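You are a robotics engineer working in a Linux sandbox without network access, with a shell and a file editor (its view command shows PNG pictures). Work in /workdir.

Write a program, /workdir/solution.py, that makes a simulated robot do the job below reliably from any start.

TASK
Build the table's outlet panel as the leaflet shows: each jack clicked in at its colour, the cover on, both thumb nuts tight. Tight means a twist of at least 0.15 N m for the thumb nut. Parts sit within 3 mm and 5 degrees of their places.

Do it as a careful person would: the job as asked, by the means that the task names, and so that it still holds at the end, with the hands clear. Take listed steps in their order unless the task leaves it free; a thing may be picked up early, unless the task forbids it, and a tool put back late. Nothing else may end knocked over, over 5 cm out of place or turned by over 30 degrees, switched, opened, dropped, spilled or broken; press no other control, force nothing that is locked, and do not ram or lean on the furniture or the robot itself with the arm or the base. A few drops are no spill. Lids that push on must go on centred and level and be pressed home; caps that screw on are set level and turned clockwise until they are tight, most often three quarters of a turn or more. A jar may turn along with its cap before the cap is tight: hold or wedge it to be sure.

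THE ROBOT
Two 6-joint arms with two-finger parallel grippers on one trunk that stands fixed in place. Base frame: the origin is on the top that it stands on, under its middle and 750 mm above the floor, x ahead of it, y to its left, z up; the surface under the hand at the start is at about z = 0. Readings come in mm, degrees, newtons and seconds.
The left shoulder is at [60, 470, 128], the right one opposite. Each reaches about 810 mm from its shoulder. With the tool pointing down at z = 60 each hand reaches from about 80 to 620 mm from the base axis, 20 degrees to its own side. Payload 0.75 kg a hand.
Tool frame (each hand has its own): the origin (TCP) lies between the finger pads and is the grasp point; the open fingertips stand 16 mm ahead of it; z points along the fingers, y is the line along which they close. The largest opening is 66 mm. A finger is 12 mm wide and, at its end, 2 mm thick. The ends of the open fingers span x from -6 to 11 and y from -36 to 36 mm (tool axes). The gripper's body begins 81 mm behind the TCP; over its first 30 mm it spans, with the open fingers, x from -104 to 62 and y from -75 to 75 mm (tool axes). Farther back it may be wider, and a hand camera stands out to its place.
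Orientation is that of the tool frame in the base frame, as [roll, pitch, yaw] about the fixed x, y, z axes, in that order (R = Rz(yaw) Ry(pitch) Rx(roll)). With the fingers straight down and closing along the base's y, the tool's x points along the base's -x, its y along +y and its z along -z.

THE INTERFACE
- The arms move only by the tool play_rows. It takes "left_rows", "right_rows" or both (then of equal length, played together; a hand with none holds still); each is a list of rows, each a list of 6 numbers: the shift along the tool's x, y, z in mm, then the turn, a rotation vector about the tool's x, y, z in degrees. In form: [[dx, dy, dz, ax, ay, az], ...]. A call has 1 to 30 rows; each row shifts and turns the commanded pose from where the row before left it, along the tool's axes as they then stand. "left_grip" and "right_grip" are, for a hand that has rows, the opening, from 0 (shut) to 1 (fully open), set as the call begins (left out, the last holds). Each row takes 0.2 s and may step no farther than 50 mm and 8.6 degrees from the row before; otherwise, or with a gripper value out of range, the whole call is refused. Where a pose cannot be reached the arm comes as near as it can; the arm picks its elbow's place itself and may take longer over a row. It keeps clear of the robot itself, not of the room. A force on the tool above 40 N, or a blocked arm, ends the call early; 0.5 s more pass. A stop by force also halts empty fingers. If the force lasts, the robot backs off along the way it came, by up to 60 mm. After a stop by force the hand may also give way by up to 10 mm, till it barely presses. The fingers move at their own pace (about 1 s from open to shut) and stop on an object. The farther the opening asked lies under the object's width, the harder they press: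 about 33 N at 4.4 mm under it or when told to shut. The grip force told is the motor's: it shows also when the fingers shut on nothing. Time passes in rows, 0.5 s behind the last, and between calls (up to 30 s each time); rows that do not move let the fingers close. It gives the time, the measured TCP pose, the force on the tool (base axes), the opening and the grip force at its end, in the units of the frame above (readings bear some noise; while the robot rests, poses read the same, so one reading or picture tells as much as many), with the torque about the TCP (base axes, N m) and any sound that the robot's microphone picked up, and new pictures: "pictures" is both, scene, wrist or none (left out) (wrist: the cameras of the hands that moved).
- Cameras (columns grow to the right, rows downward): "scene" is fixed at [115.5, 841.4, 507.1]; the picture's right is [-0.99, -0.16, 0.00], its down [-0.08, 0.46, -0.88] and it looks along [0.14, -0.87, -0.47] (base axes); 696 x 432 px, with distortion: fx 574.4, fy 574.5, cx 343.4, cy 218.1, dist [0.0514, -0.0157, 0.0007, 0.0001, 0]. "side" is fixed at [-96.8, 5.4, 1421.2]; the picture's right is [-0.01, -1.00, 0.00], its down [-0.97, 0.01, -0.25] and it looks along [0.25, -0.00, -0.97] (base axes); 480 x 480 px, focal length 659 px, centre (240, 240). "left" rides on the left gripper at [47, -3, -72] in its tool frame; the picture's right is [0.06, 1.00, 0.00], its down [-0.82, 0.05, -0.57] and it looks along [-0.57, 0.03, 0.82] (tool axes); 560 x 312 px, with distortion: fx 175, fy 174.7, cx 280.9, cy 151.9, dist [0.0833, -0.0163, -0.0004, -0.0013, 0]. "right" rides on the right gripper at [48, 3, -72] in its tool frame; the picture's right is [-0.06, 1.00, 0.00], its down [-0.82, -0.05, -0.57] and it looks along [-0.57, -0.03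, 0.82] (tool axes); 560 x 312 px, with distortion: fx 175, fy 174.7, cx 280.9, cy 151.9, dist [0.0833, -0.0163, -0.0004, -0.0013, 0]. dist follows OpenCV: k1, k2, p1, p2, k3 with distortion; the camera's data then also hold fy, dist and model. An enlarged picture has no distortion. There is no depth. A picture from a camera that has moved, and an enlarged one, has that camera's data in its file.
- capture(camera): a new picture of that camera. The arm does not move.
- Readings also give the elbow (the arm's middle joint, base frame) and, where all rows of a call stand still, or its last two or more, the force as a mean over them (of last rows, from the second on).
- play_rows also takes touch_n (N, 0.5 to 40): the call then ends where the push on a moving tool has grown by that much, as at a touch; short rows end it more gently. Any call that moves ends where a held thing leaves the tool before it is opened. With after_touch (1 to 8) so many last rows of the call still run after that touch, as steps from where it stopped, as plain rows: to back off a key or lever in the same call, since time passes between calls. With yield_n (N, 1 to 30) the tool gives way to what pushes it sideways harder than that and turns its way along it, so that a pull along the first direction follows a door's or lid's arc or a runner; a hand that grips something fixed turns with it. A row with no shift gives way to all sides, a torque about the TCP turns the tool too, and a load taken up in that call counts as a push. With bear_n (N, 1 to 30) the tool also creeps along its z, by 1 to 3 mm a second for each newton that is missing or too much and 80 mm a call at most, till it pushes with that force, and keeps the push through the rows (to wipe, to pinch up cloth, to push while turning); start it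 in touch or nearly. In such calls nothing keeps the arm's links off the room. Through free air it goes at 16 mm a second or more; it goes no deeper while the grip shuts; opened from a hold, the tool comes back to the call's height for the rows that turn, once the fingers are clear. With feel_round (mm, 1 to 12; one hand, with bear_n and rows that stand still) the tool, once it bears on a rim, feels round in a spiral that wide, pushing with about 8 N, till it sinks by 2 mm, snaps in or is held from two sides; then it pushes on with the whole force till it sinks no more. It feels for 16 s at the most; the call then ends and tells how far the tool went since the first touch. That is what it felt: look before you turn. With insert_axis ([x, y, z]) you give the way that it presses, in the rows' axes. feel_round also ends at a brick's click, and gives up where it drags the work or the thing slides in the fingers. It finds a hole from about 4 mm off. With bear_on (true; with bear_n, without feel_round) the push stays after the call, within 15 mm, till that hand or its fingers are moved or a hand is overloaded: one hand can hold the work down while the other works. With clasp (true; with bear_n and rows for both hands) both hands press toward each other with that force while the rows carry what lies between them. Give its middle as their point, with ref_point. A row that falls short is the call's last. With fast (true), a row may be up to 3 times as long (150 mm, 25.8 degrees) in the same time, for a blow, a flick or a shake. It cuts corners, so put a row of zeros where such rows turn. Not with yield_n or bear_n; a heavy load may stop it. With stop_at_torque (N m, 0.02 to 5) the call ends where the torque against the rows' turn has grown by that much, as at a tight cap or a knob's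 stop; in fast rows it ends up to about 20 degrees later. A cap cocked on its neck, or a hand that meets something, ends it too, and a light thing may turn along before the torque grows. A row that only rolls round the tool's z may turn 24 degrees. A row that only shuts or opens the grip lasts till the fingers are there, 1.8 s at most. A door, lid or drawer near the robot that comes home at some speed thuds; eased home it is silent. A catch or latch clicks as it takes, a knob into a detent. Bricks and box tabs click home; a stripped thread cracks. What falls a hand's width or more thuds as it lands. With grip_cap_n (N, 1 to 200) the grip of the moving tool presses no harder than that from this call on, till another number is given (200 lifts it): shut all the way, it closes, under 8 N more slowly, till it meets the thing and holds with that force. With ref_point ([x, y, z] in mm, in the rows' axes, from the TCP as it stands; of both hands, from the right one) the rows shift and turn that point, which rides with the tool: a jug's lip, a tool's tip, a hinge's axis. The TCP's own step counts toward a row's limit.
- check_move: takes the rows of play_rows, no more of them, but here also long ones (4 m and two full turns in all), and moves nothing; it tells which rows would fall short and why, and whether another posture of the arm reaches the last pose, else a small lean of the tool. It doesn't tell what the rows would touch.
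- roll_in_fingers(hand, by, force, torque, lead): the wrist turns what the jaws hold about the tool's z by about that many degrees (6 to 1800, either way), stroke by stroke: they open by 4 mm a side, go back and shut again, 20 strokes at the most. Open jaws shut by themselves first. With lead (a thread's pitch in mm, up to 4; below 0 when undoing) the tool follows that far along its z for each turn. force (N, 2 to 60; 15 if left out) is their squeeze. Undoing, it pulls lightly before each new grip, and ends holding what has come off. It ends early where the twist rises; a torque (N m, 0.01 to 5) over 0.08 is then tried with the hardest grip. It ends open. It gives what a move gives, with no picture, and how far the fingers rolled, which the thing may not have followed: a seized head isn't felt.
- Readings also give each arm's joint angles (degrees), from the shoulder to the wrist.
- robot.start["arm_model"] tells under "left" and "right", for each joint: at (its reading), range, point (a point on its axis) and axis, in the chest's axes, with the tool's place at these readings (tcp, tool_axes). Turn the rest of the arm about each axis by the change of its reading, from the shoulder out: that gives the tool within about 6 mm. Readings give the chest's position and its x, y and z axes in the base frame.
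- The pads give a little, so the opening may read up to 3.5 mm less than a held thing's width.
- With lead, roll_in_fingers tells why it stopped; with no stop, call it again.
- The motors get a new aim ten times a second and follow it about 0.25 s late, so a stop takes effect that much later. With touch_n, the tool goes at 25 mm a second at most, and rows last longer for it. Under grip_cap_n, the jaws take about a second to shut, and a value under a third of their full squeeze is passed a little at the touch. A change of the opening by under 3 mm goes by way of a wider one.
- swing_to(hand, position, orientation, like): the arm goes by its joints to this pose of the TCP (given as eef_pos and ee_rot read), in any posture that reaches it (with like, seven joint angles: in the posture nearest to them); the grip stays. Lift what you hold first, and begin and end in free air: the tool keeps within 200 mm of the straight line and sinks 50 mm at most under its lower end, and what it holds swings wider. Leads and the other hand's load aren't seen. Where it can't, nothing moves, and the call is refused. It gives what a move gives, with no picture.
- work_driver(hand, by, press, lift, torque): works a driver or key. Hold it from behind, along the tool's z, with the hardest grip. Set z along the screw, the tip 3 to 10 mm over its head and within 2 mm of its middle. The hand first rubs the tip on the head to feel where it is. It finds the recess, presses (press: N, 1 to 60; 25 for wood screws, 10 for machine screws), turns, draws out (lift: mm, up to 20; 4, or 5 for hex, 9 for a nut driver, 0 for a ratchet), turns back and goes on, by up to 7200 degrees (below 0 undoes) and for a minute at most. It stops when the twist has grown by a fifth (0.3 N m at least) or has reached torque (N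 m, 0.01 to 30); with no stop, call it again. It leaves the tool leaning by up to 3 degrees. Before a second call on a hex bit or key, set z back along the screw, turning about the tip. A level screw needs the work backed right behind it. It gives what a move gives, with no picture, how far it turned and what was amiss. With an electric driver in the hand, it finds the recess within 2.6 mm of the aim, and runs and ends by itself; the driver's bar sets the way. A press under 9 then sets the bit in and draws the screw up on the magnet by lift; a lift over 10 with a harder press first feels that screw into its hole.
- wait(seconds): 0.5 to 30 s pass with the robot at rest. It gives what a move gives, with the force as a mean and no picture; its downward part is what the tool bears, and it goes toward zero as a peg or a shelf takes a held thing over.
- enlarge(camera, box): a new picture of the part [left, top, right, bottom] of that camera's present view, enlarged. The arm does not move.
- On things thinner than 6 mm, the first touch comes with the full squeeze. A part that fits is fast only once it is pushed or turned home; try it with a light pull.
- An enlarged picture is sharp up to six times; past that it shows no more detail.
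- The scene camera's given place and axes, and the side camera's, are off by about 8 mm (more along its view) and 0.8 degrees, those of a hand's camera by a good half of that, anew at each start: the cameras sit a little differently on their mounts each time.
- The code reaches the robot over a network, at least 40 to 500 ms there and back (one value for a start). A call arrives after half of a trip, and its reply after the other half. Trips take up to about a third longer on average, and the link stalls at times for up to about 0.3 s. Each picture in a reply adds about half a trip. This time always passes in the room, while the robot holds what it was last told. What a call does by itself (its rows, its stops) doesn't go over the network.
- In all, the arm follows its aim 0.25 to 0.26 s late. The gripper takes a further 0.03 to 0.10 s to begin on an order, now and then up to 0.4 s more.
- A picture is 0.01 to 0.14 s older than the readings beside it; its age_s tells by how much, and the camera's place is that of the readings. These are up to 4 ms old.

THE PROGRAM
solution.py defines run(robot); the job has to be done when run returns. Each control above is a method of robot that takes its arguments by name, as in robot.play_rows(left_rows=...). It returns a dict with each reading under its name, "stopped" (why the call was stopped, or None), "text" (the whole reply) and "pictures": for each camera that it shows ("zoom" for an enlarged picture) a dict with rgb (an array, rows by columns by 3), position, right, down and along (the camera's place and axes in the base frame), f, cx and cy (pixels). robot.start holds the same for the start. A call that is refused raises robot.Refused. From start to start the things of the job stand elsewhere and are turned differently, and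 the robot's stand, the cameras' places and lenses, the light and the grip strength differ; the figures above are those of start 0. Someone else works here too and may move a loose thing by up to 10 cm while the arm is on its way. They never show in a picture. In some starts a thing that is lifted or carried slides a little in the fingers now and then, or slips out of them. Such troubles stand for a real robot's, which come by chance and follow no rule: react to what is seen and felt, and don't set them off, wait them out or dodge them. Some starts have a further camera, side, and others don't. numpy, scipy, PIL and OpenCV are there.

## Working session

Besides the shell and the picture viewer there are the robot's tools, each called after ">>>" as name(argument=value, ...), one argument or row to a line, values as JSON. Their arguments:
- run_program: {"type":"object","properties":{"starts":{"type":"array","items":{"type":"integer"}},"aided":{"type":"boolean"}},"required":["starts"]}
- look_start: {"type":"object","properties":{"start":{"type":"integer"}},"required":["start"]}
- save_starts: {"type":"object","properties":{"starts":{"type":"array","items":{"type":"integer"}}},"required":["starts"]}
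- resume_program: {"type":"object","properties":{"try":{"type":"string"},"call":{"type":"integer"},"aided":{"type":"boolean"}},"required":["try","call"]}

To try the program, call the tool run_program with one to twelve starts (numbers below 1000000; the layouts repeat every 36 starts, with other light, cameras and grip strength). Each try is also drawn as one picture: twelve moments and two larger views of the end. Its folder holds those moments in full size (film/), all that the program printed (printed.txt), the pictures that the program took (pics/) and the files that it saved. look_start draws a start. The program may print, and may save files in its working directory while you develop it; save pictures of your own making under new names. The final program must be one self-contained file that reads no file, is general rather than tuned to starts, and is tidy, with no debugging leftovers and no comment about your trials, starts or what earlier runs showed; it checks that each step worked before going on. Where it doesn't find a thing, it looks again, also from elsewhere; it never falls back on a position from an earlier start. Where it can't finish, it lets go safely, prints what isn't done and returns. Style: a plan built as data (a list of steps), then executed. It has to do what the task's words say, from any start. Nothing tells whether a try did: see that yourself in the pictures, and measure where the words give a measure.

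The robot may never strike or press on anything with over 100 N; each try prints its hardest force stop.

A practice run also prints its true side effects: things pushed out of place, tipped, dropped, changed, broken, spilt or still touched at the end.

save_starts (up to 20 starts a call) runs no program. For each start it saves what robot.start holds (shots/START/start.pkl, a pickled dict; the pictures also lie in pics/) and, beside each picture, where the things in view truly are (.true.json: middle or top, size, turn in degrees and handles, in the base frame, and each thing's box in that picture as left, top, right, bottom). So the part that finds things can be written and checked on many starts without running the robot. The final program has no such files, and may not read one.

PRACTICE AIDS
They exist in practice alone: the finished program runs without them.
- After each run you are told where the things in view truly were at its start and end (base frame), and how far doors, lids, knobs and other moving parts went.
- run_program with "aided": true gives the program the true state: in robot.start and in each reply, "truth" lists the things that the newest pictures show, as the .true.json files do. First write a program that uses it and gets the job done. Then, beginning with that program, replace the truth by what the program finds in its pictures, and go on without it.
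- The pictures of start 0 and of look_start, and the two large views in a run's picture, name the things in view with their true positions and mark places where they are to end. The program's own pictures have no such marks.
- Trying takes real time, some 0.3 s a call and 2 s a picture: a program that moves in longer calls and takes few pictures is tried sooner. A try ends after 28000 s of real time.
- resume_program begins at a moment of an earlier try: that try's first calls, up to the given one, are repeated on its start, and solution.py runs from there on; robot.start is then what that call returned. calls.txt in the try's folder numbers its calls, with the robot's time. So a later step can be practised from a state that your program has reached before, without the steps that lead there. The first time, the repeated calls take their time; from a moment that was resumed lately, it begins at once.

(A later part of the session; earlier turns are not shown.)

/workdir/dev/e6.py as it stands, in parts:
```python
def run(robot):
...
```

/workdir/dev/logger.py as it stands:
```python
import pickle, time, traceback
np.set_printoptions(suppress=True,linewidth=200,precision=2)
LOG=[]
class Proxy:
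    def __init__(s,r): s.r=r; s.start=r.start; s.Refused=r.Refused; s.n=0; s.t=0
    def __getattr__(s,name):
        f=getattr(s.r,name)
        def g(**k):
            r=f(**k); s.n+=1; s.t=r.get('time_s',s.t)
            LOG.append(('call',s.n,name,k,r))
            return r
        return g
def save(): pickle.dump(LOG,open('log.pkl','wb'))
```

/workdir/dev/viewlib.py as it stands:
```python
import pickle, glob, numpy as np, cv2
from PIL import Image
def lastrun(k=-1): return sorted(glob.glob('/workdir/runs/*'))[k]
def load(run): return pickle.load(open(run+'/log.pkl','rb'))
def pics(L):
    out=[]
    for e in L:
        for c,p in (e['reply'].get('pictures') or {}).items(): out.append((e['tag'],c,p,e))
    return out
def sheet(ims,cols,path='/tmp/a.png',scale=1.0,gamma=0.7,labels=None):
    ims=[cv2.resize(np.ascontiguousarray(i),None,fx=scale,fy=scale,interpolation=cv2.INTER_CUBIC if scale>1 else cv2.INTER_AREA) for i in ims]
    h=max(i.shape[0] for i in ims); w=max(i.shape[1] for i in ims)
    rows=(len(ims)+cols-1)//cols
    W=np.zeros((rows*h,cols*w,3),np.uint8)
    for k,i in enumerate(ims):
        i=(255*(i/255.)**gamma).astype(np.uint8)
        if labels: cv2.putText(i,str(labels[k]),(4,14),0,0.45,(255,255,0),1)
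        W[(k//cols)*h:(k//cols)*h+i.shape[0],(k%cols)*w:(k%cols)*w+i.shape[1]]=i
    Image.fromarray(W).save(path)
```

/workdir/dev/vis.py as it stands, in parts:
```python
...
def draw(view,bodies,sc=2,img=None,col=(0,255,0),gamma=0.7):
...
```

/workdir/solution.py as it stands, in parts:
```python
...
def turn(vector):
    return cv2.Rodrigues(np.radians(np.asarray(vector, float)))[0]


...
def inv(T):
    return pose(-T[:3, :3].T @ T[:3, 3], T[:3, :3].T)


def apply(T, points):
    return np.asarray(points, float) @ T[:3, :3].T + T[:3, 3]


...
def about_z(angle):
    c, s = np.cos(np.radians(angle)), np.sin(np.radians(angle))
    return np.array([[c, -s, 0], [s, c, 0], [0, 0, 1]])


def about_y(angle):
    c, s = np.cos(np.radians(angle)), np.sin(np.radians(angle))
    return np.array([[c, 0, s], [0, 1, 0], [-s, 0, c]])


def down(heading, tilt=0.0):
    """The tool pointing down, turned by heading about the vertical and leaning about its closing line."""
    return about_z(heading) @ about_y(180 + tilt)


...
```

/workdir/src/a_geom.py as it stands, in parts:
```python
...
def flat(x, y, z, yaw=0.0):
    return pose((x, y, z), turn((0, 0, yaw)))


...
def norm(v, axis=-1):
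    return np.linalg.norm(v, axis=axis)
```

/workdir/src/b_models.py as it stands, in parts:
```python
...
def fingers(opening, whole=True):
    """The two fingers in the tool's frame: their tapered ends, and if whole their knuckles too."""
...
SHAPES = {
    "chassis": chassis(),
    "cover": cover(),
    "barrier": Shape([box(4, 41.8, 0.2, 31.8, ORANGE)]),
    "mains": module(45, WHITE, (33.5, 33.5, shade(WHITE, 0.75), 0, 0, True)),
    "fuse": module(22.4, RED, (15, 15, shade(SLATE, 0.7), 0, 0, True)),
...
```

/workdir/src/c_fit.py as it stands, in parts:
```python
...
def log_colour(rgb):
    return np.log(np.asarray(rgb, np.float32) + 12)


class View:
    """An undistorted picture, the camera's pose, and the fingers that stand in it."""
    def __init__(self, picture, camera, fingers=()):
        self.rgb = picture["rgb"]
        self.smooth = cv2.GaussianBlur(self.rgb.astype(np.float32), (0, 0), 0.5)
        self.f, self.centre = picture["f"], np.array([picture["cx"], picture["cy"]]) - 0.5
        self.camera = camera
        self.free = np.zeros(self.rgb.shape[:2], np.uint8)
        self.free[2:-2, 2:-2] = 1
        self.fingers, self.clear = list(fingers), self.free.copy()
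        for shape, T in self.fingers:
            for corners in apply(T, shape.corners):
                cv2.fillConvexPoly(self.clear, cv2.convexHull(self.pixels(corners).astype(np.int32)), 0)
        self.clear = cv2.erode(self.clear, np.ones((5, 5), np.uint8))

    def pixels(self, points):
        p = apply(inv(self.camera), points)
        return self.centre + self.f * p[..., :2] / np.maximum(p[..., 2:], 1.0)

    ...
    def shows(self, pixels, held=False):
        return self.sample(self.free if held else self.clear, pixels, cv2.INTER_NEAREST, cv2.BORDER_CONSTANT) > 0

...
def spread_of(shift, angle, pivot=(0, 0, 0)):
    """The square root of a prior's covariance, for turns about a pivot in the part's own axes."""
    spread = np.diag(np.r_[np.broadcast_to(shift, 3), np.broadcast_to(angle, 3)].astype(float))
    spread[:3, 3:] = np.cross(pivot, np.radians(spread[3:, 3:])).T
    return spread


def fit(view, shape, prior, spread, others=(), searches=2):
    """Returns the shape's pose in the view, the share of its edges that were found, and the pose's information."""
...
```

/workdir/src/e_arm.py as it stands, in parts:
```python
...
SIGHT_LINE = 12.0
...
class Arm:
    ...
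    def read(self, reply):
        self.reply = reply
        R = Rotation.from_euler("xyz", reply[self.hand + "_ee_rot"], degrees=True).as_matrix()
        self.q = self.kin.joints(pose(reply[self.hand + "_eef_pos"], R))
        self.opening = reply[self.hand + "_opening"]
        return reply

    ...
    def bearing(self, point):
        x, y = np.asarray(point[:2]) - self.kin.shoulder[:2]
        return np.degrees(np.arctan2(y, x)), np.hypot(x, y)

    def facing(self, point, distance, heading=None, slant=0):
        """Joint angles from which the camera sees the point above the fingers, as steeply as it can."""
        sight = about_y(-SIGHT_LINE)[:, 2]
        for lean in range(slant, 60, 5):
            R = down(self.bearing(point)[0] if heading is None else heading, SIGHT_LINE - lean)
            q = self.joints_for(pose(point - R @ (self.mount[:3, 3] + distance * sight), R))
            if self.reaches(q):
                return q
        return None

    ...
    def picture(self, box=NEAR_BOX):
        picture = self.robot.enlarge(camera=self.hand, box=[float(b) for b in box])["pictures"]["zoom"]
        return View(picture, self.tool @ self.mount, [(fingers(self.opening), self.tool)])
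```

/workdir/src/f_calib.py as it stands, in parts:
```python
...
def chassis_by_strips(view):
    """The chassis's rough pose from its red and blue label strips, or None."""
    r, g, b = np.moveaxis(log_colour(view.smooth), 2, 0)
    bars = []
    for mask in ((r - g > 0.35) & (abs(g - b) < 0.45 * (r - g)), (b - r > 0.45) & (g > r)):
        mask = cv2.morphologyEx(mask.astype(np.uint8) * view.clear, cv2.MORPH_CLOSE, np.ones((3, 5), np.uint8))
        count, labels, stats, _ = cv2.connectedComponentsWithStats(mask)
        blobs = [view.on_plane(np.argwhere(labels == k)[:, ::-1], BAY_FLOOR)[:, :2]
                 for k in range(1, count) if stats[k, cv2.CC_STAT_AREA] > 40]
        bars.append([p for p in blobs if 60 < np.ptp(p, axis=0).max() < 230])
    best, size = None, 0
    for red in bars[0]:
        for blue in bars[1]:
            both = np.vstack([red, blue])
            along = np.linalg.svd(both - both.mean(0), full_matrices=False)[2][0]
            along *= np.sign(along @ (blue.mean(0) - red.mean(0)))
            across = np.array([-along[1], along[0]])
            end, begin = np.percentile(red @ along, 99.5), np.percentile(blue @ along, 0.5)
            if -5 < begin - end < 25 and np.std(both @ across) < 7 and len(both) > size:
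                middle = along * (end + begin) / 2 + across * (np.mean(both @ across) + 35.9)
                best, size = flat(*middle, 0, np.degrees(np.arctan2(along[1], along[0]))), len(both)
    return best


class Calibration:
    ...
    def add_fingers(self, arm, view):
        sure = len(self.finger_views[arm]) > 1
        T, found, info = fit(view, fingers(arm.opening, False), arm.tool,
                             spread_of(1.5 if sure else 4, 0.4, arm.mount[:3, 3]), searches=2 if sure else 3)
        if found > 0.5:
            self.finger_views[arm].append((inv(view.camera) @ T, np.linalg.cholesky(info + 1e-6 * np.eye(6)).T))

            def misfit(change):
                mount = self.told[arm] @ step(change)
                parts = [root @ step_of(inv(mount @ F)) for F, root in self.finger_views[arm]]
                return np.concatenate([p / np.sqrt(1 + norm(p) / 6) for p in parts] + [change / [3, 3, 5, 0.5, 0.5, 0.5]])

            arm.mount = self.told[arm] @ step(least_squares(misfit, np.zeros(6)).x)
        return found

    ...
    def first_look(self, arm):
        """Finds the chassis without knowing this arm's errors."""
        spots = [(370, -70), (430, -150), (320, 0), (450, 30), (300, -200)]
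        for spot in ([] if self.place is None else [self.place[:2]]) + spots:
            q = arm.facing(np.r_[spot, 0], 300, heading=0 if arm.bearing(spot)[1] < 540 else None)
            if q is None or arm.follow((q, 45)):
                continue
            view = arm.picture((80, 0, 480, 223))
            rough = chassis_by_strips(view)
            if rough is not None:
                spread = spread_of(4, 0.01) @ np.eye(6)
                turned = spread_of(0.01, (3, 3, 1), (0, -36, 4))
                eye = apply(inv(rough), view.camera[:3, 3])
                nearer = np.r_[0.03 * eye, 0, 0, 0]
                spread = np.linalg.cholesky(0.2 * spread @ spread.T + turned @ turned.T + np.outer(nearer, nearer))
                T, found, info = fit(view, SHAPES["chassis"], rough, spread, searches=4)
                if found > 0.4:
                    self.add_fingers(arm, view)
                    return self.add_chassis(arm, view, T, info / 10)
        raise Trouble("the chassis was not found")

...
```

>>> run_program(
  starts=[0,13],
)

```text
start 0: the program ran to its end; ended at 54 s after 42 calls; force stops 0; side effects: none; picture: runs/009_start0/film.png
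truly, at the start (base frame, mm): outlet chassis middle [400.0, -20.0, 27.0], turned -90.0 degrees; mains module middle [543.0, 322.0, 18.0], turned -81.0 degrees; jack carrier middle [387.0, 261.0, 23.0], turned 64.0 degrees; video module middle [452.0, 313.0, 23.0], turned -106.0 degrees; jack carrier middle [139.0, 112.0, 18.0], turned 36.0 degrees; fuse module middle [163.0, 190.0, 18.0], turned 130.0 degrees; mains module middle [515.0, 40.0, 18.0], turned -129.0 degrees; blank module middle [218.0, 239.0, 18.0], turned -10.0 degrees; charger module middle [222.0, 321.0, 18.0], turned 55.0 degrees; barrier middle [300.0, 230.0, 21.0], turned -90.0 degrees; end block middle [245.0, -172.0, 16.0], turned 2.0 degrees; end block middle [470.0, -350.0, 21.0], turned -68.0 degrees; outlet cover middle [303.0, -12.0, 12.0], turned -90.0 degrees; data jack middle [300.0, -351.0, 18.0], turned -90.0 degrees; data jack middle [272.0, -262.0, 18.0], turned -147.0 degrees; data jack middle [217.0, -386.0, 13.0], turned 95.0 degrees
truly, at the end (base frame, mm): outlet chassis middle [400.0, -20.0, 27.0], turned -90.0 degrees; mains module middle [543.0, 322.0, 18.0], turned -81.0 degrees; jack carrier middle [387.0, 261.0, 23.0], turned 64.0 degrees; video module middle [452.0, 313.0, 23.0], turned -106.0 degrees; jack carrier middle [139.0, 112.0, 18.0], turned 36.0 degrees; fuse module middle [163.0, 190.0, 18.0], turned 130.0 degrees; mains module middle [515.0, 40.0, 18.0], turned -129.0 degrees; blank module middle [218.0, 239.0, 18.0], turned -10.0 degrees; charger module middle [222.0, 321.0, 18.0], turned 55.0 degrees; barrier middle [300.0, 230.0, 21.0], turned -90.0 degrees; end block middle [245.0, -172.0, 16.0], turned 2.0 degrees; end block middle [470.0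, -350.0, 21.0], turned -68.0 degrees; outlet cover middle [303.0, -12.0, 12.0], turned -90.0 degrees; data jack middle [300.0, -351.0, 18.0], turned -90.0 degrees; data jack middle [272.0, -262.0, 18.0], turned -147.0 degrees; data jack middle [217.0, -386.0, 13.0], turned 95.0 degrees
Traceback (most recent call last):
  File "solution.py", line 753, in run
    cal.first_look(a); cal.tour(a); a.park()
    ~~~~~~~~~~~~~~^^^
  File "solution.py", line 704, in first_look
    raise Trouble("the chassis was not found")
<run_path>.Trouble: the chassis was not found

start 13: the program ran to its end; ended at 155 s after 105 calls; force stops 0; side effects: none; picture: runs/009_start13/film.png
truly, at the start (base frame, mm): outlet chassis middle [361.0, -165.0, 27.0], turned -85.0 degrees; mains module middle [145.0, 46.0, 18.0], turned 140.0 degrees; jack carrier middle [324.0, 197.0, 23.0], turned 56.0 degrees; video module middle [383.0, 164.0, 23.0], turned 165.0 degrees; jack carrier middle [498.0, 228.0, 18.0], turned 10.0 degrees; fuse module middle [493.0, 165.0, 18.0], turned -73.0 degrees; mains module middle [311.0, 123.0, 23.0], turned 157.0 degrees; blank module middle [250.0, 220.0, 23.0], turned -90.0 degrees; charger module middle [114.0, 198.0, 18.0], turned 30.0 degrees; barrier middle [250.0, 80.0, 21.0], turned -90.0 degrees; end block middle [357.0, -442.0, 21.0], turned 103.0 degrees; end block middle [509.0, -469.0, 16.0], turned 45.0 degrees; outlet cover middle [243.0, -168.0, 12.0], turned -93.0 degrees; data jack middle [250.0, -501.0, 18.0], turned -90.0 degrees; data jack middle [180.0, -367.0, 13.0], turned -180.0 degrees; data jack middle [265.0, -631.0, 13.0], turned 130.0 degrees
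truly, at the end (base frame, mm): outlet chassis middle [361.0, -165.0, 27.0], turned -85.0 degrees; mains module middle [145.0, 46.0, 18.0], turned 140.0 degrees; jack carrier middle [324.0, 197.0, 23.0], turned 56.0 degrees; video module middle [383.0, 164.0, 23.0], turned 165.0 degrees; jack carrier middle [498.0, 228.0, 18.0], turned 10.0 degrees; fuse module middle [493.0, 165.0, 18.0], turned -73.0 degrees; mains module middle [311.0, 123.0, 23.0], turned 157.0 degrees; blank module middle [250.0, 220.0, 23.0], turned -90.0 degrees; charger module middle [114.0, 198.0, 18.0], turned 30.0 degrees; barrier middle [250.0, 80.0, 21.0], turned -90.0 degrees; end block middle [357.0, -442.0, 21.0], turned 103.0 degrees; end block middle [509.0, -469.0, 16.0], turned 45.0 degrees; outlet cover middle [243.0, -168.0, 12.0], turned -93.0 degrees; data jack middle [250.0, -501.0, 18.0], turned -90.0 degrees; data jack middle [180.0, -367.0, 13.0], turned -180.0 degrees; data jack middle [265.0, -631.0, 13.0], turned 130.0 degrees
0.90 0.91 0.87 0.97 0.86 0.95 0.94 0.92 0.88 0.93 0.90 0.80 0.85 0.80 0.93 0.89 0.96 0.93 | 0.0 0.0 1.0 0.8 1.0 1.0 0.0 0.8 0.0 0.0 0.0 0.9 0.8 1.0 0.9 0.0 0.8 0.0
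[ 357.61 -168.2   -85.31] t 95.2 83 21
```

```bash
cd /workdir/dev; cat >> vis.py <<'E'
def calls(L): return {e[1]:e for e in L if e[0]=='call'}
def zoomof(C,n):
    while 'zoom' not in (C[n][4].get('pictures') or {}): n-=1
    return C[n][4]['pictures']['zoom']
E
python3 - <<'E'
from vis import *
ims=[];lab=[]
for run in('009_start0','009_start13'):
    L=load('/workdir/runs/'+run); C=calls(L)
    for e in [e for e in L if e[0]=='fit'][:(3 if run[-1]=='0' else 8)]:
        v=View(zoomof(C,e[1]),e[3]); sh=SHAPES[e[2][0]] if e[2] else fingers(66,False)
        ims.append(draw(v,[(sh,e[5][0])],1)); lab.append((e[1],round(e[5][1],2)))
    if run[-1]=='0':
        for n,e in list(C.items()):
            if e[2]=='enlarge' and len(ims)<4: ims.append(e[4]['pictures']['zoom']['rgb']); lab.append(n)
sheet(ims,3,labels=lab,gamma=1)
E
```

```text
(no output)
```

View /tmp/a.png

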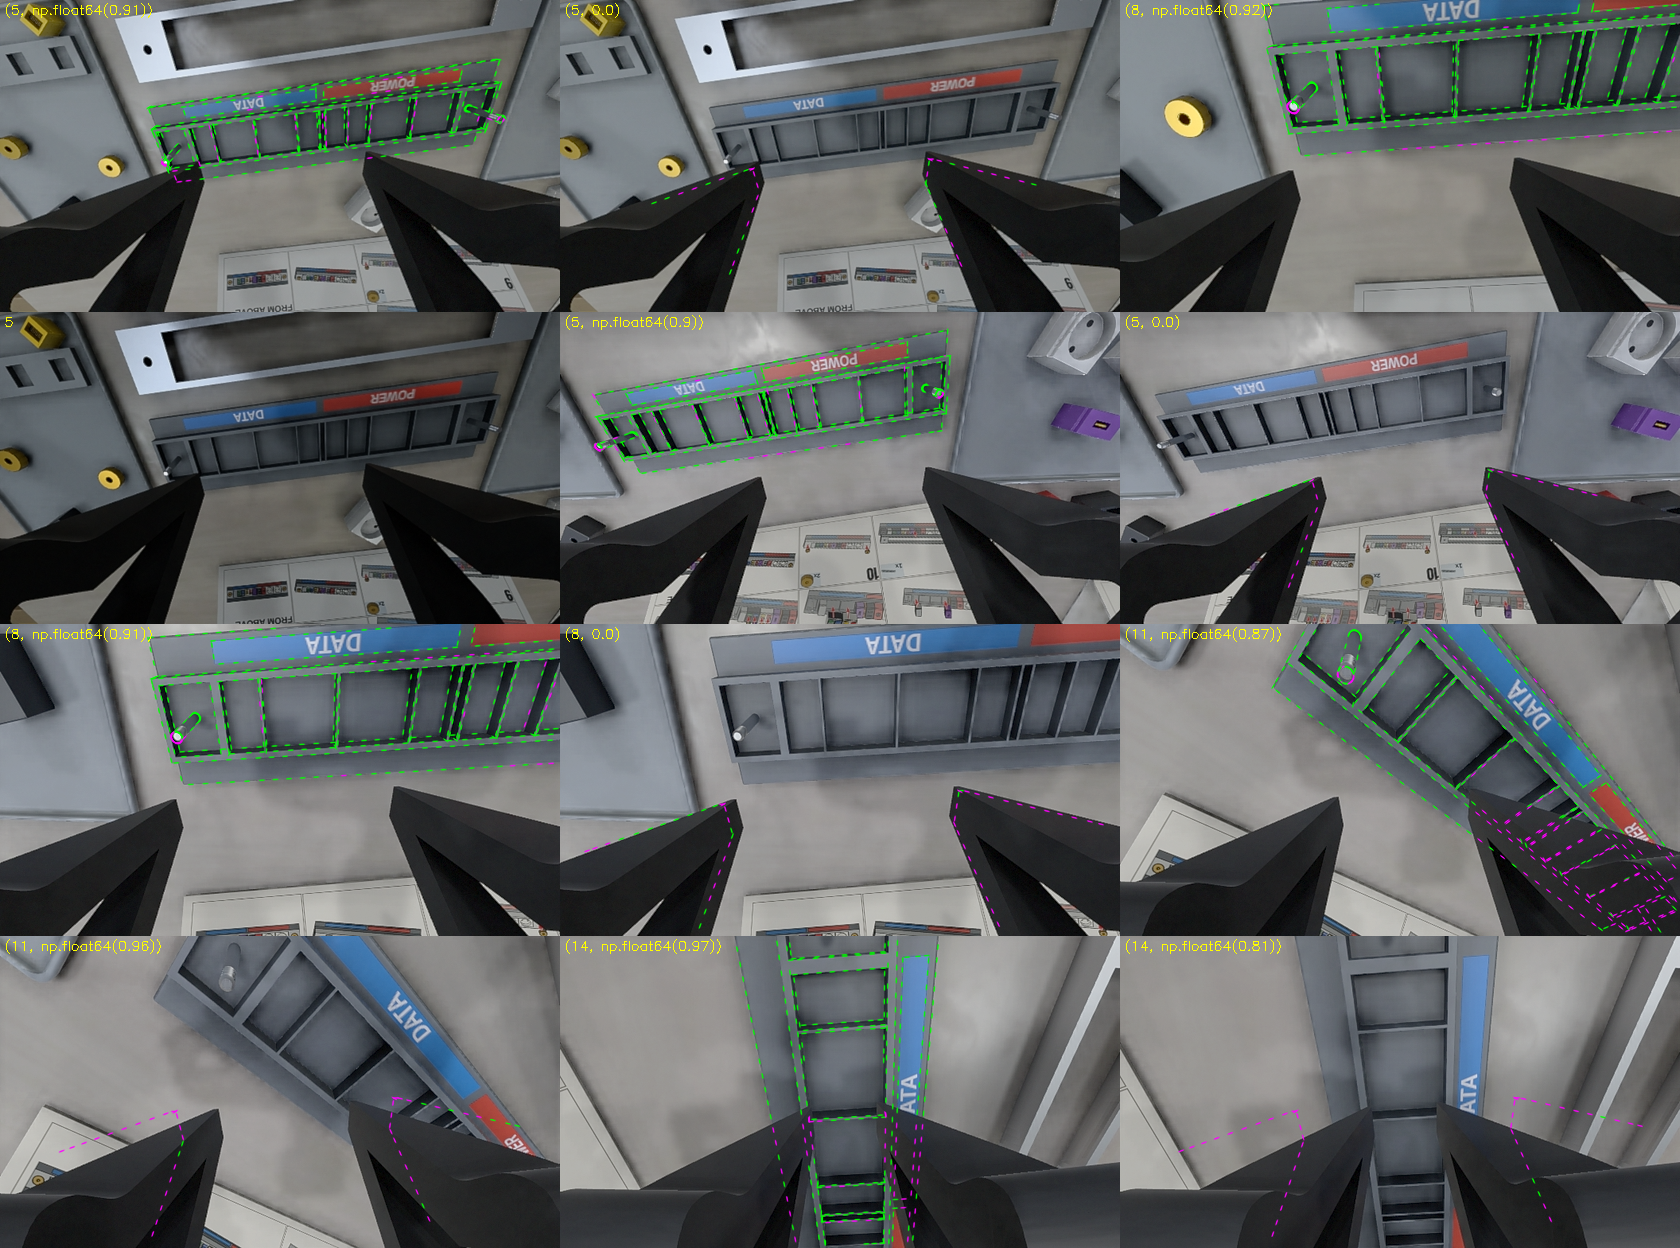

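```bash
cd /workdir/dev; python3 - <<'E'
from vis import *
ims=[];lab=[]
L=load('/workdir/runs/009_start0'); C=calls(L)
for n,e in list(C.items()):
    if e[2]=='enlarge' and e[3]['camera']=='left' and len(ims)<2:
        p=e[4]['pictures']['zoom']; ims.append(p['rgb']); lab.append(n)
        r,g,b=np.moveaxis(log_colour(p['rgb']),2,0); ims.append(np.dstack([(r - g > 0.35) & (abs(g - b) < 0.45 * (r - g)),0*r>1,(b - r > 0.45) & (g > r)]).astype(np.uint8)*255); lab.append('')
print([(e[1],e[5][1]) for e in L if e[0]=='fit' and e[2]])
sheet(ims,2,labels=lab,gamma=1)
E
```

```text
[(5, np.float64(0.906452813205036)), (8, np.float64(0.924950526596829)), (11, np.float64(0.8953789598552085)), (14, np.float64(0.9581404811363158)), (17, np.float64(0.8476360274021095)), (20, np.float64(0.9290961000827681)), (23, np.float64(0.934281699260066)), (26, np.float64(0.9705266430106759)), (29, np.float64(0.9089875078377562))]
```

View /tmp/a.png

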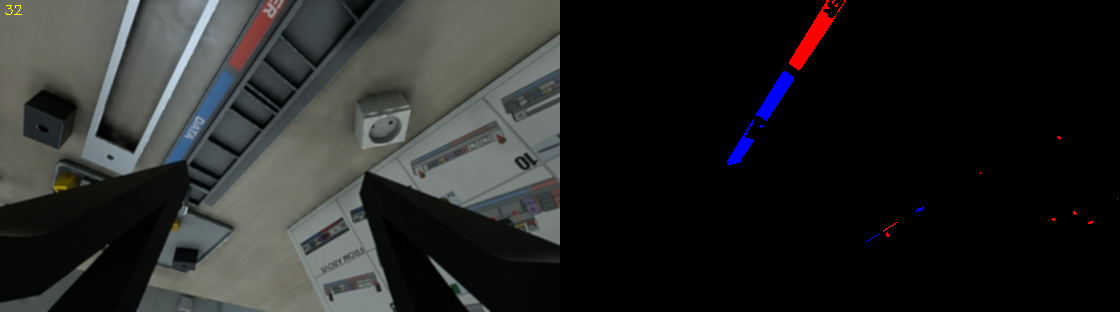

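```bash
cd /workdir; python3 - <<'E'
s=open('src/e_arm.py').read()
s=s.replace('''        sight = about_y(-SIGHT_LINE)[:, 2]
        for lean in range(slant, 60, 5):
            R = down(self.bearing(point)[0] if heading is None else heading, SIGHT_LINE - lean)
''','''        sight, outward = about_y(-SIGHT_LINE)[:, 2], self.bearing(point)[0]
        for lean in range(slant, 60, 5):
            R = turn(-lean * about_z(outward)[:, 1]) @ down(outward if heading is None else heading, SIGHT_LINE)
''')
open('src/e_arm.py','w').write(s)
s=open('src/f_calib.py').read()
s=s.replace("heading=0 if arm.bearing(spot)[1] < 540 else None","heading=0")
s=s.replace("np.ones((3, 5), np.uint8))","np.ones((7, 9), np.uint8))").replace("if 60 < np.ptp","if 30 < np.ptp")
s=s.replace('''        T, found, info = fit(view, fingers(arm.opening, False), arm.tool,''','''        T, found, info = fit(View(view.picture, view.camera), fingers(arm.opening, False), arm.tool,''')
s=s.replace("[self.place[:2]]","[self.place[:2] - (20, 0)]")
s=s.replace('''                spread = spread_of(4, 0.01) @ np.eye(6)
                turned = spread_of(0.01, (3, 3, 1), (0, -36, 4))
                eye = apply(inv(rough), view.camera[:3, 3])
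                nearer = np.r_[0.03 * eye, 0, 0, 0]
                spread = np.linalg.cholesky(0.2 * spread @ spread.T + turned @ turned.T + np.outer(nearer, nearer))
''','''                turned = spread_of(2, (3, 3, 1), (0, -36, 4))
                nearer = np.r_[0.03 * apply(inv(rough), view.camera[:3, 3]), 0, 0, 0]
                spread = np.linalg.cholesky(turned @ turned.T + np.outer(nearer, nearer))
''')
open('src/f_calib.py','w').write(s)
s=open('src/c_fit.py').read()
s=s.replace('''        self.rgb = picture["rgb"]
''','''        self.picture, self.rgb = picture, picture["rgb"]
''')
open('src/c_fit.py','w').write(s)
E
cat src/[a-f]_*.py dev/logger.py dev/e6.py > solution.py
```

```text
(no output)
```

>>> run_program(
  starts=[0,3,4,9,11,16],
)

```text
start 0: the program ran to its end; ended at 141 s after 105 calls; force stops 0; side effects: none; picture: runs/010_start0/film.png
truly, at the start (base frame, mm): outlet chassis middle [400.0, -20.0, 27.0], turned -90.0 degrees; mains module middle [543.0, 322.0, 18.0], turned -81.0 degrees; jack carrier middle [387.0, 261.0, 23.0], turned 64.0 degrees; video module middle [452.0, 313.0, 23.0], turned -106.0 degrees; jack carrier middle [139.0, 112.0, 18.0], turned 36.0 degrees; fuse module middle [163.0, 190.0, 18.0], turned 130.0 degrees; mains module middle [515.0, 40.0, 18.0], turned -129.0 degrees; blank module middle [218.0, 239.0, 18.0], turned -10.0 degrees; charger module middle [222.0, 321.0, 18.0], turned 55.0 degrees; barrier middle [300.0, 230.0, 21.0], turned -90.0 degrees; end block middle [245.0, -172.0, 16.0], turned 2.0 degrees; end block middle [470.0, -350.0, 21.0], turned -68.0 degrees; outlet cover middle [303.0, -12.0, 12.0], turned -90.0 degrees; data jack middle [300.0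, -351.0, 18.0], turned -90.0 degrees; data jack middle [272.0, -262.0, 18.0], turned -147.0 degrees; data jack middle [217.0, -386.0, 13.0], turned 95.0 degrees
truly, at the end (base frame, mm): outlet chassis middle [400.0, -20.0, 27.0], turned -90.0 degrees; mains module middle [543.0, 322.0, 18.0], turned -81.0 degrees; jack carrier middle [387.0, 261.0, 23.0], turned 64.0 degrees; video module middle [452.0, 313.0, 23.0], turned -106.0 degrees; jack carrier middle [139.0, 112.0, 18.0], turned 36.0 degrees; fuse module middle [163.0, 190.0, 18.0], turned 130.0 degrees; mains module middle [515.0, 40.0, 18.0], turned -129.0 degrees; blank module middle [218.0, 239.0, 18.0], turned -10.0 degrees; charger module middle [222.0, 321.0, 18.0], turned 55.0 degrees; barrier middle [300.0, 230.0, 21.0], turned -90.0 degrees; end block middle [245.0, -172.0, 16.0], turned 2.0 degrees; end block middle [470.0, -350.0, 21.0], turned -68.0 degrees; outlet cover middle [303.0, -12.0, 12.0], turned -90.0 degrees; data jack middle [300.0, -351.0, 18.0], turned -90.0 degrees; data jack middle [272.0, -262.0, 18.0], turned -147.0 degrees; data jack middle [217.0, -386.0, 13.0], turned 95.0 degrees
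0.88 0.91 0.87 0.96 0.85 0.93 0.95 0.97 0.90 0.89 0.90 0.85 0.83 0.84 0.89 0.92 0.92 0.85 | 0.9 0.9 1.0 0.8 1.0 1.0 0.9 0.6 0.9 0.9 0.9 1.0 0.8 1.0 1.0 0.9 0.7 0.9
[409.76 -15.97 -90.01] t 88.2 98 25

start 3: the program ran to its end; ended at 180 s after 105 calls; force stops 0; side effects: none; picture: runs/010_start3/film.png
truly, at the start (base frame, mm): outlet chassis middle [400.0, -70.0, 27.0], turned -90.0 degrees; mains module middle [518.0, 381.0, 18.0], turned 171.0 degrees; jack carrier middle [495.0, 41.0, 18.0], turned 103.0 degrees; video module middle [437.0, 161.0, 23.0], turned 85.0 degrees; jack carrier middle [454.0, 248.0, 23.0], turned 83.0 degrees; fuse module middle [172.0, 110.0, 18.0], turned 104.0 degrees; mains module middle [553.0, 239.0, 18.0], turned -173.0 degrees; blank module middle [272.0, 303.0, 23.0], turned 5.0 degrees; charger module middle [288.0, 229.0, 23.0], turned -93.0 degrees; barrier middle [300.0, 180.0, 21.0], turned -90.0 degrees; end block middle [498.0, -100.0, 16.0], turned -131.0 degrees; end block middle [502.0, -230.0, 16.0], turned 166.0 degrees; outlet cover middle [304.0, -73.0, 12.0], turned -89.0 degrees; data jack middle [104.0, -288.0, 13.0], turned 55.0 degrees; data jack middle [358.0, -319.0, 18.0], turned -84.0 degrees; data jack middle [215.0, -395.0, 13.0], turned -64.0 degrees
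truly, at the end (base frame, mm): outlet chassis middle [400.0, -70.0, 27.0], turned -90.0 degrees; mains module middle [518.0, 381.0, 18.0], turned 171.0 degrees; jack carrier middle [495.0, 41.0, 18.0], turned 103.0 degrees; video module middle [437.0, 161.0, 23.0], turned 85.0 degrees; jack carrier middle [454.0, 248.0, 23.0], turned 83.0 degrees; fuse module middle [172.0, 110.0, 18.0], turned 104.0 degrees; mains module middle [553.0, 239.0, 18.0], turned -173.0 degrees; blank module middle [272.0, 303.0, 23.0], turned 5.0 degrees; charger module middle [288.0, 229.0, 23.0], turned -93.0 degrees; barrier middle [300.0, 180.0, 21.0], turned -90.0 degrees; end block middle [498.0, -100.0, 16.0], turned -131.0 degrees; end block middle [502.0, -230.0, 16.0], turned 166.0 degrees; outlet cover middle [304.0, -73.0, 12.0], turned -89.0 degrees; data jack middle [104.0, -288.0, 13.0], turned 55.0 degrees; data jack middle [358.0, -319.0, 18.0], turned -84.0 degrees; data jack middle [215.0, -395.0, 13.0], turned -64.0 degrees
0.90 0.90 0.84 0.95 0.83 0.94 0.93 0.97 0.90 0.92 0.91 0.88 0.92 0.88 0.92 0.91 0.98 0.89 | 0.9 0.9 1.0 0.9 1.0 1.0 0.8 0.8 0.8 0.9 0.8 0.9 0.8 1.0 1.0 0.8 0.6 0.9
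[405.52 -67.5  -89.55] t 109.1 93 26

start 4: the program ran to its end; ended at 186 s after 105 calls; force stops 0; side effects: none; picture: runs/010_start4/film.png
truly, at the start (base frame, mm): outlet chassis middle [346.0, -70.0, 27.0], turned -90.0 degrees; mains module middle [506.0, 157.0, 18.0], turned -87.0 degrees; jack carrier middle [391.0, 182.0, 23.0], turned 51.0 degrees; video module middle [468.0, 36.0, 18.0], turned 123.0 degrees; jack carrier middle [419.0, 329.0, 23.0], turned -174.0 degrees; fuse module middle [313.0, 289.0, 23.0], turned -94.0 degrees; mains module middle [92.0, 201.0, 18.0], turned -128.0 degrees; blank module middle [259.0, 218.0, 23.0], turned -79.0 degrees; charger module middle [166.0, 194.0, 18.0], turned 26.0 degrees; barrier middle [250.0, 180.0, 21.0], turned -90.0 degrees; end block middle [504.0, -459.0, 16.0], turned 107.0 degrees; end block middle [402.0, -522.0, 16.0], turned -86.0 degrees; outlet cover middle [186.0, -70.0, 12.0], turned -111.0 degrees; data jack middle [221.0, -428.0, 18.0], turned -165.0 degrees; data jack middle [160.0, -345.0, 13.0], turned -75.0 degrees; data jack middle [271.0, -548.0, 13.0], turned 118.0 degrees
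truly, at the end (base frame, mm): outlet chassis middle [346.0, -70.0, 27.0], turned -90.0 degrees; mains module middle [506.0, 157.0, 18.0], turned -87.0 degrees; jack carrier middle [391.0, 182.0, 23.0], turned 51.0 degrees; video module middle [468.0, 36.0, 18.0], turned 123.0 degrees; jack carrier middle [419.0, 329.0, 23.0], turned -174.0 degrees; fuse module middle [313.0, 289.0, 23.0], turned -94.0 degrees; mains module middle [92.0, 201.0, 18.0], turned -128.0 degrees; blank module middle [259.0, 218.0, 23.0], turned -79.0 degrees; charger module middle [166.0, 194.0, 18.0], turned 26.0 degrees; barrier middle [250.0, 180.0, 21.0], turned -90.0 degrees; end block middle [504.0, -459.0, 16.0], turned 107.0 degrees; end block middle [402.0, -522.0, 16.0], turned -86.0 degrees; outlet cover middle [186.0, -70.0, 12.0], turned -111.0 degrees; data jack middle [221.0, -428.0, 18.0], turned -165.0 degrees; data jack middle [160.0, -345.0, 13.0], turned -75.0 degrees; data jack middle [271.0, -548.0, 13.0], turned 118.0 degrees
0.89 0.91 0.88 0.97 0.84 0.95 0.95 0.97 0.91 0.91 0.92 0.90 0.89 0.88 0.91 0.94 0.94 0.95 | 0.9 0.9 1.0 0.9 1.0 1.0 0.9 0.8 0.9 1.0 1.0 0.9 0.8 1.0 1.0 0.9 0.7 0.9
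[354.88 -70.48 -89.76] t 112.3 111 26

start 9: the program ran to its end; ended at 138 s after 105 calls; force stops 0; side effects: none; picture: runs/010_start9/film.png
truly, at the start (base frame, mm): outlet chassis middle [349.0, -80.0, 27.0], turned -92.0 degrees; mains module middle [310.0, 256.0, 23.0], turned -62.0 degrees; jack carrier middle [237.0, 230.0, 23.0], turned -161.0 degrees; video module middle [139.0, 89.0, 18.0], turned -90.0 degrees; jack carrier middle [502.0, 169.0, 18.0], turned -34.0 degrees; fuse module middle [125.0, 29.0, 18.0], turned 115.0 degrees; mains module middle [330.0, 180.0, 23.0], turned -90.0 degrees; blank module middle [67.0, 210.0, 18.0], turned -176.0 degrees; charger module middle [118.0, 241.0, 18.0], turned 151.0 degrees; barrier middle [250.0, 180.0, 21.0], turned -90.0 degrees; end block middle [48.0, -348.0, 16.0], turned -48.0 degrees; end block middle [245.0, -529.0, 16.0], turned -25.0 degrees; outlet cover middle [242.0, -78.0, 12.0], turned -90.0 degrees; data jack middle [250.0, -401.0, 18.0], turned -90.0 degrees; data jack middle [53.0, -194.0, 13.0], turned -176.0 degrees; data jack middle [392.0, -532.0, 13.0], turned -60.0 degrees
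truly, at the end (base frame, mm): outlet chassis middle [349.0, -80.0, 27.0], turned -92.0 degrees; mains module middle [310.0, 256.0, 23.0], turned -62.0 degrees; jack carrier middle [237.0, 230.0, 23.0], turned -161.0 degrees; video module middle [139.0, 89.0, 18.0], turned -90.0 degrees; jack carrier middle [502.0, 169.0, 18.0], turned -34.0 degrees; fuse module middle [125.0, 29.0, 18.0], turned 115.0 degrees; mains module middle [330.0, 180.0, 23.0], turned -90.0 degrees; blank module middle [67.0, 210.0, 18.0], turned -176.0 degrees; charger module middle [118.0, 241.0, 18.0], turned 151.0 degrees; barrier middle [250.0, 180.0, 21.0], turned -90.0 degrees; end block middle [48.0, -348.0, 16.0], turned -48.0 degrees; end block middle [245.0, -529.0, 16.0], turned -25.0 degrees; outlet cover middle [242.0, -78.0, 12.0], turned -90.0 degrees; data jack middle [250.0, -401.0, 18.0], turned -90.0 degrees; data jack middle [53.0, -194.0, 13.0], turned -176.0 degrees; data jack middle [392.0, -532.0, 13.0], turned -60.0 degrees
0.92 0.93 0.88 0.97 0.86 0.95 0.96 0.93 0.90 0.90 0.92 0.86 0.86 0.87 0.90 0.92 0.98 0.88 | 0.9 0.9 1.0 0.8 1.0 1.0 1.0 0.7 0.9 1.0 0.9 1.0 0.8 1.0 0.9 0.9 0.7 0.9
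[350.35 -83.3  -92.6 ] t 87.3 87 25

start 11: the program ran to its end; ended at 145 s after 105 calls; force stops 0; side effects: none; picture: runs/010_start11/film.png
truly, at the start (base frame, mm): outlet chassis middle [376.0, -32.0, 27.0], turned -90.0 degrees; mains module middle [378.0, 373.0, 23.0], turned 97.0 degrees; jack carrier middle [538.0, 290.0, 18.0], turned 5.0 degrees; video module middle [156.0, 306.0, 18.0], turned 51.0 degrees; jack carrier middle [301.0, 295.0, 23.0], turned -47.0 degrees; fuse module middle [477.0, 347.0, 23.0], turned -44.0 degrees; mains module middle [474.0, 97.0, 18.0], turned -7.0 degrees; blank module middle [300.0, 370.0, 23.0], turned -90.0 degrees; charger module middle [181.0, 219.0, 18.0], turned 30.0 degrees; barrier middle [300.0, 230.0, 21.0], turned -90.0 degrees; end block middle [489.0, -78.0, 16.0], turned 105.0 degrees; end block middle [111.0, -338.0, 16.0], turned 156.0 degrees; outlet cover middle [283.0, -21.0, 12.0], turned -89.0 degrees; data jack middle [239.0, -366.0, 9.0], turned 90.0 degrees; data jack middle [208.0, -232.0, 13.0], turned -143.0 degrees; data jack middle [314.0, -409.0, 18.0], turned -89.0 degrees
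truly, at the end (base frame, mm): outlet chassis middle [376.0, -32.0, 27.0], turned -90.0 degrees; mains module middle [378.0, 373.0, 23.0], turned 97.0 degrees; jack carrier middle [538.0, 290.0, 18.0], turned 5.0 degrees; video module middle [156.0, 306.0, 18.0], turned 51.0 degrees; jack carrier middle [301.0, 295.0, 23.0], turned -47.0 degrees; fuse module middle [477.0, 347.0, 23.0], turned -44.0 degrees; mains module middle [474.0, 97.0, 18.0], turned -7.0 degrees; blank module middle [300.0, 370.0, 23.0], turned -90.0 degrees; charger module middle [181.0, 219.0, 18.0], turned 30.0 degrees; barrier middle [300.0, 230.0, 21.0], turned -90.0 degrees; end block middle [489.0, -78.0, 16.0], turned 105.0 degrees; end block middle [111.0, -338.0, 16.0], turned 156.0 degrees; outlet cover middle [283.0, -21.0, 12.0], turned -89.0 degrees; data jack middle [239.0, -366.0, 9.0], turned 90.0 degrees; data jack middle [208.0, -232.0, 13.0], turned -143.0 degrees; data jack middle [314.0, -409.0, 18.0], turned -89.0 degrees
0.88 0.89 0.80 0.90 0.80 0.94 0.92 0.97 0.88 0.92 0.92 0.88 0.92 0.90 0.92 0.93 0.98 0.92 | 1.0 0.9 1.0 0.7 1.0 1.0 0.9 0.7 0.9 0.9 0.9 0.9 0.8 1.0 1.0 0.9 0.6 0.9
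[381.44 -31.2  -89.83] t 90.8 100 27

start 16: the program ran to its end; ended at 135 s after 105 calls; force stops 0; side effects: none; picture: runs/010_start16/film.png
truly, at the start (base frame, mm): outlet chassis middle [397.0, -25.0, 27.0], turned -90.0 degrees; mains module middle [181.0, 243.0, 18.0], turned 147.0 degrees; jack carrier middle [421.0, 240.0, 23.0], turned -150.0 degrees; video module middle [521.0, -11.0, 18.0], turned 178.0 degrees; jack carrier middle [408.0, 376.0, 23.0], turned 6.0 degrees; fuse module middle [542.0, 287.0, 18.0], turned 90.0 degrees; mains module middle [486.0, 116.0, 18.0], turned -98.0 degrees; blank module middle [159.0, 336.0, 18.0], turned 155.0 degrees; charger module middle [290.0, 385.0, 23.0], turned 111.0 degrees; barrier middle [300.0, 230.0, 21.0], turned -90.0 degrees; end block middle [231.0, -462.0, 16.0], turned -46.0 degrees; end block middle [482.0, -133.0, 16.0], turned -173.0 degrees; outlet cover middle [227.0, -21.0, 12.0], turned 84.0 degrees; data jack middle [243.0, -346.0, 13.0], turned -104.0 degrees; data jack middle [358.0, -319.0, 18.0], turned -84.0 degrees; data jack middle [157.0, -314.0, 13.0], turned -70.0 degrees
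truly, at the end (base frame, mm): outlet chassis middle [397.0, -25.0, 27.0], turned -90.0 degrees; mains module middle [181.0, 243.0, 18.0], turned 147.0 degrees; jack carrier middle [421.0, 240.0, 23.0], turned -150.0 degrees; video module middle [521.0, -11.0, 18.0], turned 178.0 degrees; jack carrier middle [408.0, 376.0, 23.0], turned 6.0 degrees; fuse module middle [542.0, 287.0, 18.0], turned 90.0 degrees; mains module middle [486.0, 116.0, 18.0], turned -98.0 degrees; blank module middle [159.0, 336.0, 18.0], turned 155.0 degrees; charger module middle [290.0, 385.0, 23.0], turned 111.0 degrees; barrier middle [300.0, 230.0, 21.0], turned -90.0 degrees; end block middle [231.0, -462.0, 16.0], turned -46.0 degrees; end block middle [482.0, -133.0, 16.0], turned -173.0 degrees; outlet cover middle [227.0, -21.0, 12.0], turned 84.0 degrees; data jack middle [243.0, -346.0, 13.0], turned -104.0 degrees; data jack middle [358.0, -319.0, 18.0], turned -84.0 degrees; data jack middle [157.0, -314.0, 13.0], turned -70.0 degrees
0.83 0.84 0.86 0.94 0.82 0.93 0.91 0.97 0.83 0.91 0.92 0.91 0.91 0.90 0.95 0.93 0.99 0.95 | 1.0 0.9 1.0 0.8 1.0 1.0 0.8 0.7 0.9 0.9 0.9 0.9 0.8 1.0 1.0 0.9 0.7 0.9
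[404.3  -25.21 -89.98] t 84.7 107 26
```

```bash
cd /workdir/dev; cat >> vis.py <<'E'
import json
NAMES={'outlet chassis':'chassis','outlet cover':'cover','barrier':'barrier','end block':'end block','mains module':'mains','fuse module':'fuse','charger module':'charger','video module':'video','blank module':'blank'}
def truth(s):
    import re
    th={}
    for f in sorted(glob.glob(f'/workdir/shots/{s%36}/pics/*.true.json'),key=lambda f:'side' not in f):
        for t in json.load(open(f))['things']: th.setdefault((t['name'],tuple(t['centre'])),t)
    out=[]; car=['white carrier','black carrier']; jk=['red jack','yellow jack','blue jack']
    for t in th.values():
        n=NAMES.get(t['name']) or (car.pop(0) if 'carrier' in t['name'] else jk.pop(0))
        out.append((n,flat(*t['centre'][:2],t['foot_top_z'][0],t['yaw']),t['tilt']))
    return out
def survey(run):
    L=load(run); C=calls(L); out=[]
    for e in L:
        if e[0]=='view' and e[1]=='survey':
            out.append((View(zoomof(C,e[2]),e[6],[(fingers(e[5]),e[7])]),e[3],e[4]))
    return L,out
E
cat > t13.py <<'E'
from vis import *
import sys
res={}
for run in sorted(glob.glob('/workdir/runs/010_*'))[int(sys.argv[1])::2]:
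    s=int(run.split('start')[1]); L,V=survey(run); tr=truth(s)
    cal=[e for e in L if e[0]=='cal'][0]; obs=[]
    for h,q,b,r in cal[3]: obs.append((h,q,'cal',tr[0][1],inv(b),r))
    for v,h,q in V:
        for n,T,tilt in tr:
            if tilt or n in('barrier','cover') or 'jack' in n: continue
            uv=v.pixels(apply(T,[[0,0,30]]))
            if not v.shows(uv)[0] or uv[0,1]>230 or min(uv[0,0],560-uv[0,0],uv[0,1])<30: continue
            piv=apply(inv(T),v.camera[:3,3])
            if norm(piv)>450: continue
            sp=spread_of([7,7,2],[.3,.3,1]) if n!='chassis' else spread_of([6,6,4],[1,1,1])
            F,fo,info=fit(v,SHAPES[n],T,sp,searches=3)
            if fo>.65:
                M=inv(v.camera)@F; fl=spread_of(.5,.1,inv(M)[:3,3])
                obs.append((h,q,n,T,M,np.linalg.inv(np.linalg.cholesky(np.linalg.inv(info+1e-6*np.eye(6))+fl@fl.T+np.diag([.1,.1,.1,.1,.1,.1])*(n!='chassis')))))
    pickle.dump((cal[2],obs),open(f'/tmp/obs{s}.pkl','wb')); print(s,len(obs),[ (c[0][:8].round(1),c[0][8:].round(1)) for c in cal[2]])
E
export OMP_NUM_THREADS=1; python3 t13.py 0 & python3 t13.py 1; wait
```

```text
0 36 [(array([-1.2,  0.8, -0.5,  4.8, -1.8, -1.9, -0.1, -0.1]), array([ 1.1, -0.2,  0.7, -0.3,  0.1, -0. ])), (array([-0.3,  0.7, -0.8,  1.3, -1.6,  3.7, -0.2, -0. ]), array([1. , 0. , 1.2, 0.1, 0.1, 0. ]))]
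16 34 [(array([-1.3,  0.7, -0.4,  3.1, -2.1, -1.5, -0.2, -0. ]), array([ 1. ,  0. ,  0.7, -0.3,  0.4, -0. ])), (array([ 0.6,  0.8, -0.9, -2.2, -0.9,  2.2, -0.4, -0. ]), array([1.2, 0. , 1. , 0.2, 0.5, 0. ]))]
4 35 [(array([ 1. , -0. ,  0.2, -1.9, -1.7, -0.7, -0. , -0. ]), array([ 0.9,  0. ,  1. , -0.1,  0.2, -0. ])), (array([ 0.2,  0.1,  0.3, -0.9, -2.9,  0.2,  0.1,  0. ]), array([ 1.1,  0.1,  1.5,  0.4, -0.1,  0. ]))]
11 34 [(array([-0.4,  0.7, -0.2,  1.9, -0.8,  0.4, -0.1, -0.1]), array([ 0.9, -0.1,  0.5, -0.4,  0.1,  0. ])), (array([ 0.2,  0.5, -0.2, -0.8, -1.3,  0.2, -0.3, -0. ]), array([1.1, 0.2, 0.8, 0.3, 0.4, 0. ]))]
3 35 [(array([-0.4,  0.5,  0.2,  2.4, -0.8, -3. , -0.2, -0. ]), array([ 1. , -0.2,  0.4, -0. ,  0.4, -0. ])), (array([ 1.9,  1. , -0.8, -4.3, -1.6, -0.5, -0.2,  0. ]), array([ 1.1,  0.1,  0.6,  0.2,  0. , -0. ]))]
9 34 [(array([ 0.1,  0.3, -0.4, -0.9, -0.6, -2.4, -0.2, -0. ]), array([ 0.9,  0. ,  0.5, -0.2,  0.2, -0. ])), (array([ 0.2,  0.2, -0. , -2.1,  0.6,  0.7, -0.1,  0. ]), array([1.1, 0.1, 2.3, 0.2, 0.3, 0. ]))]
```

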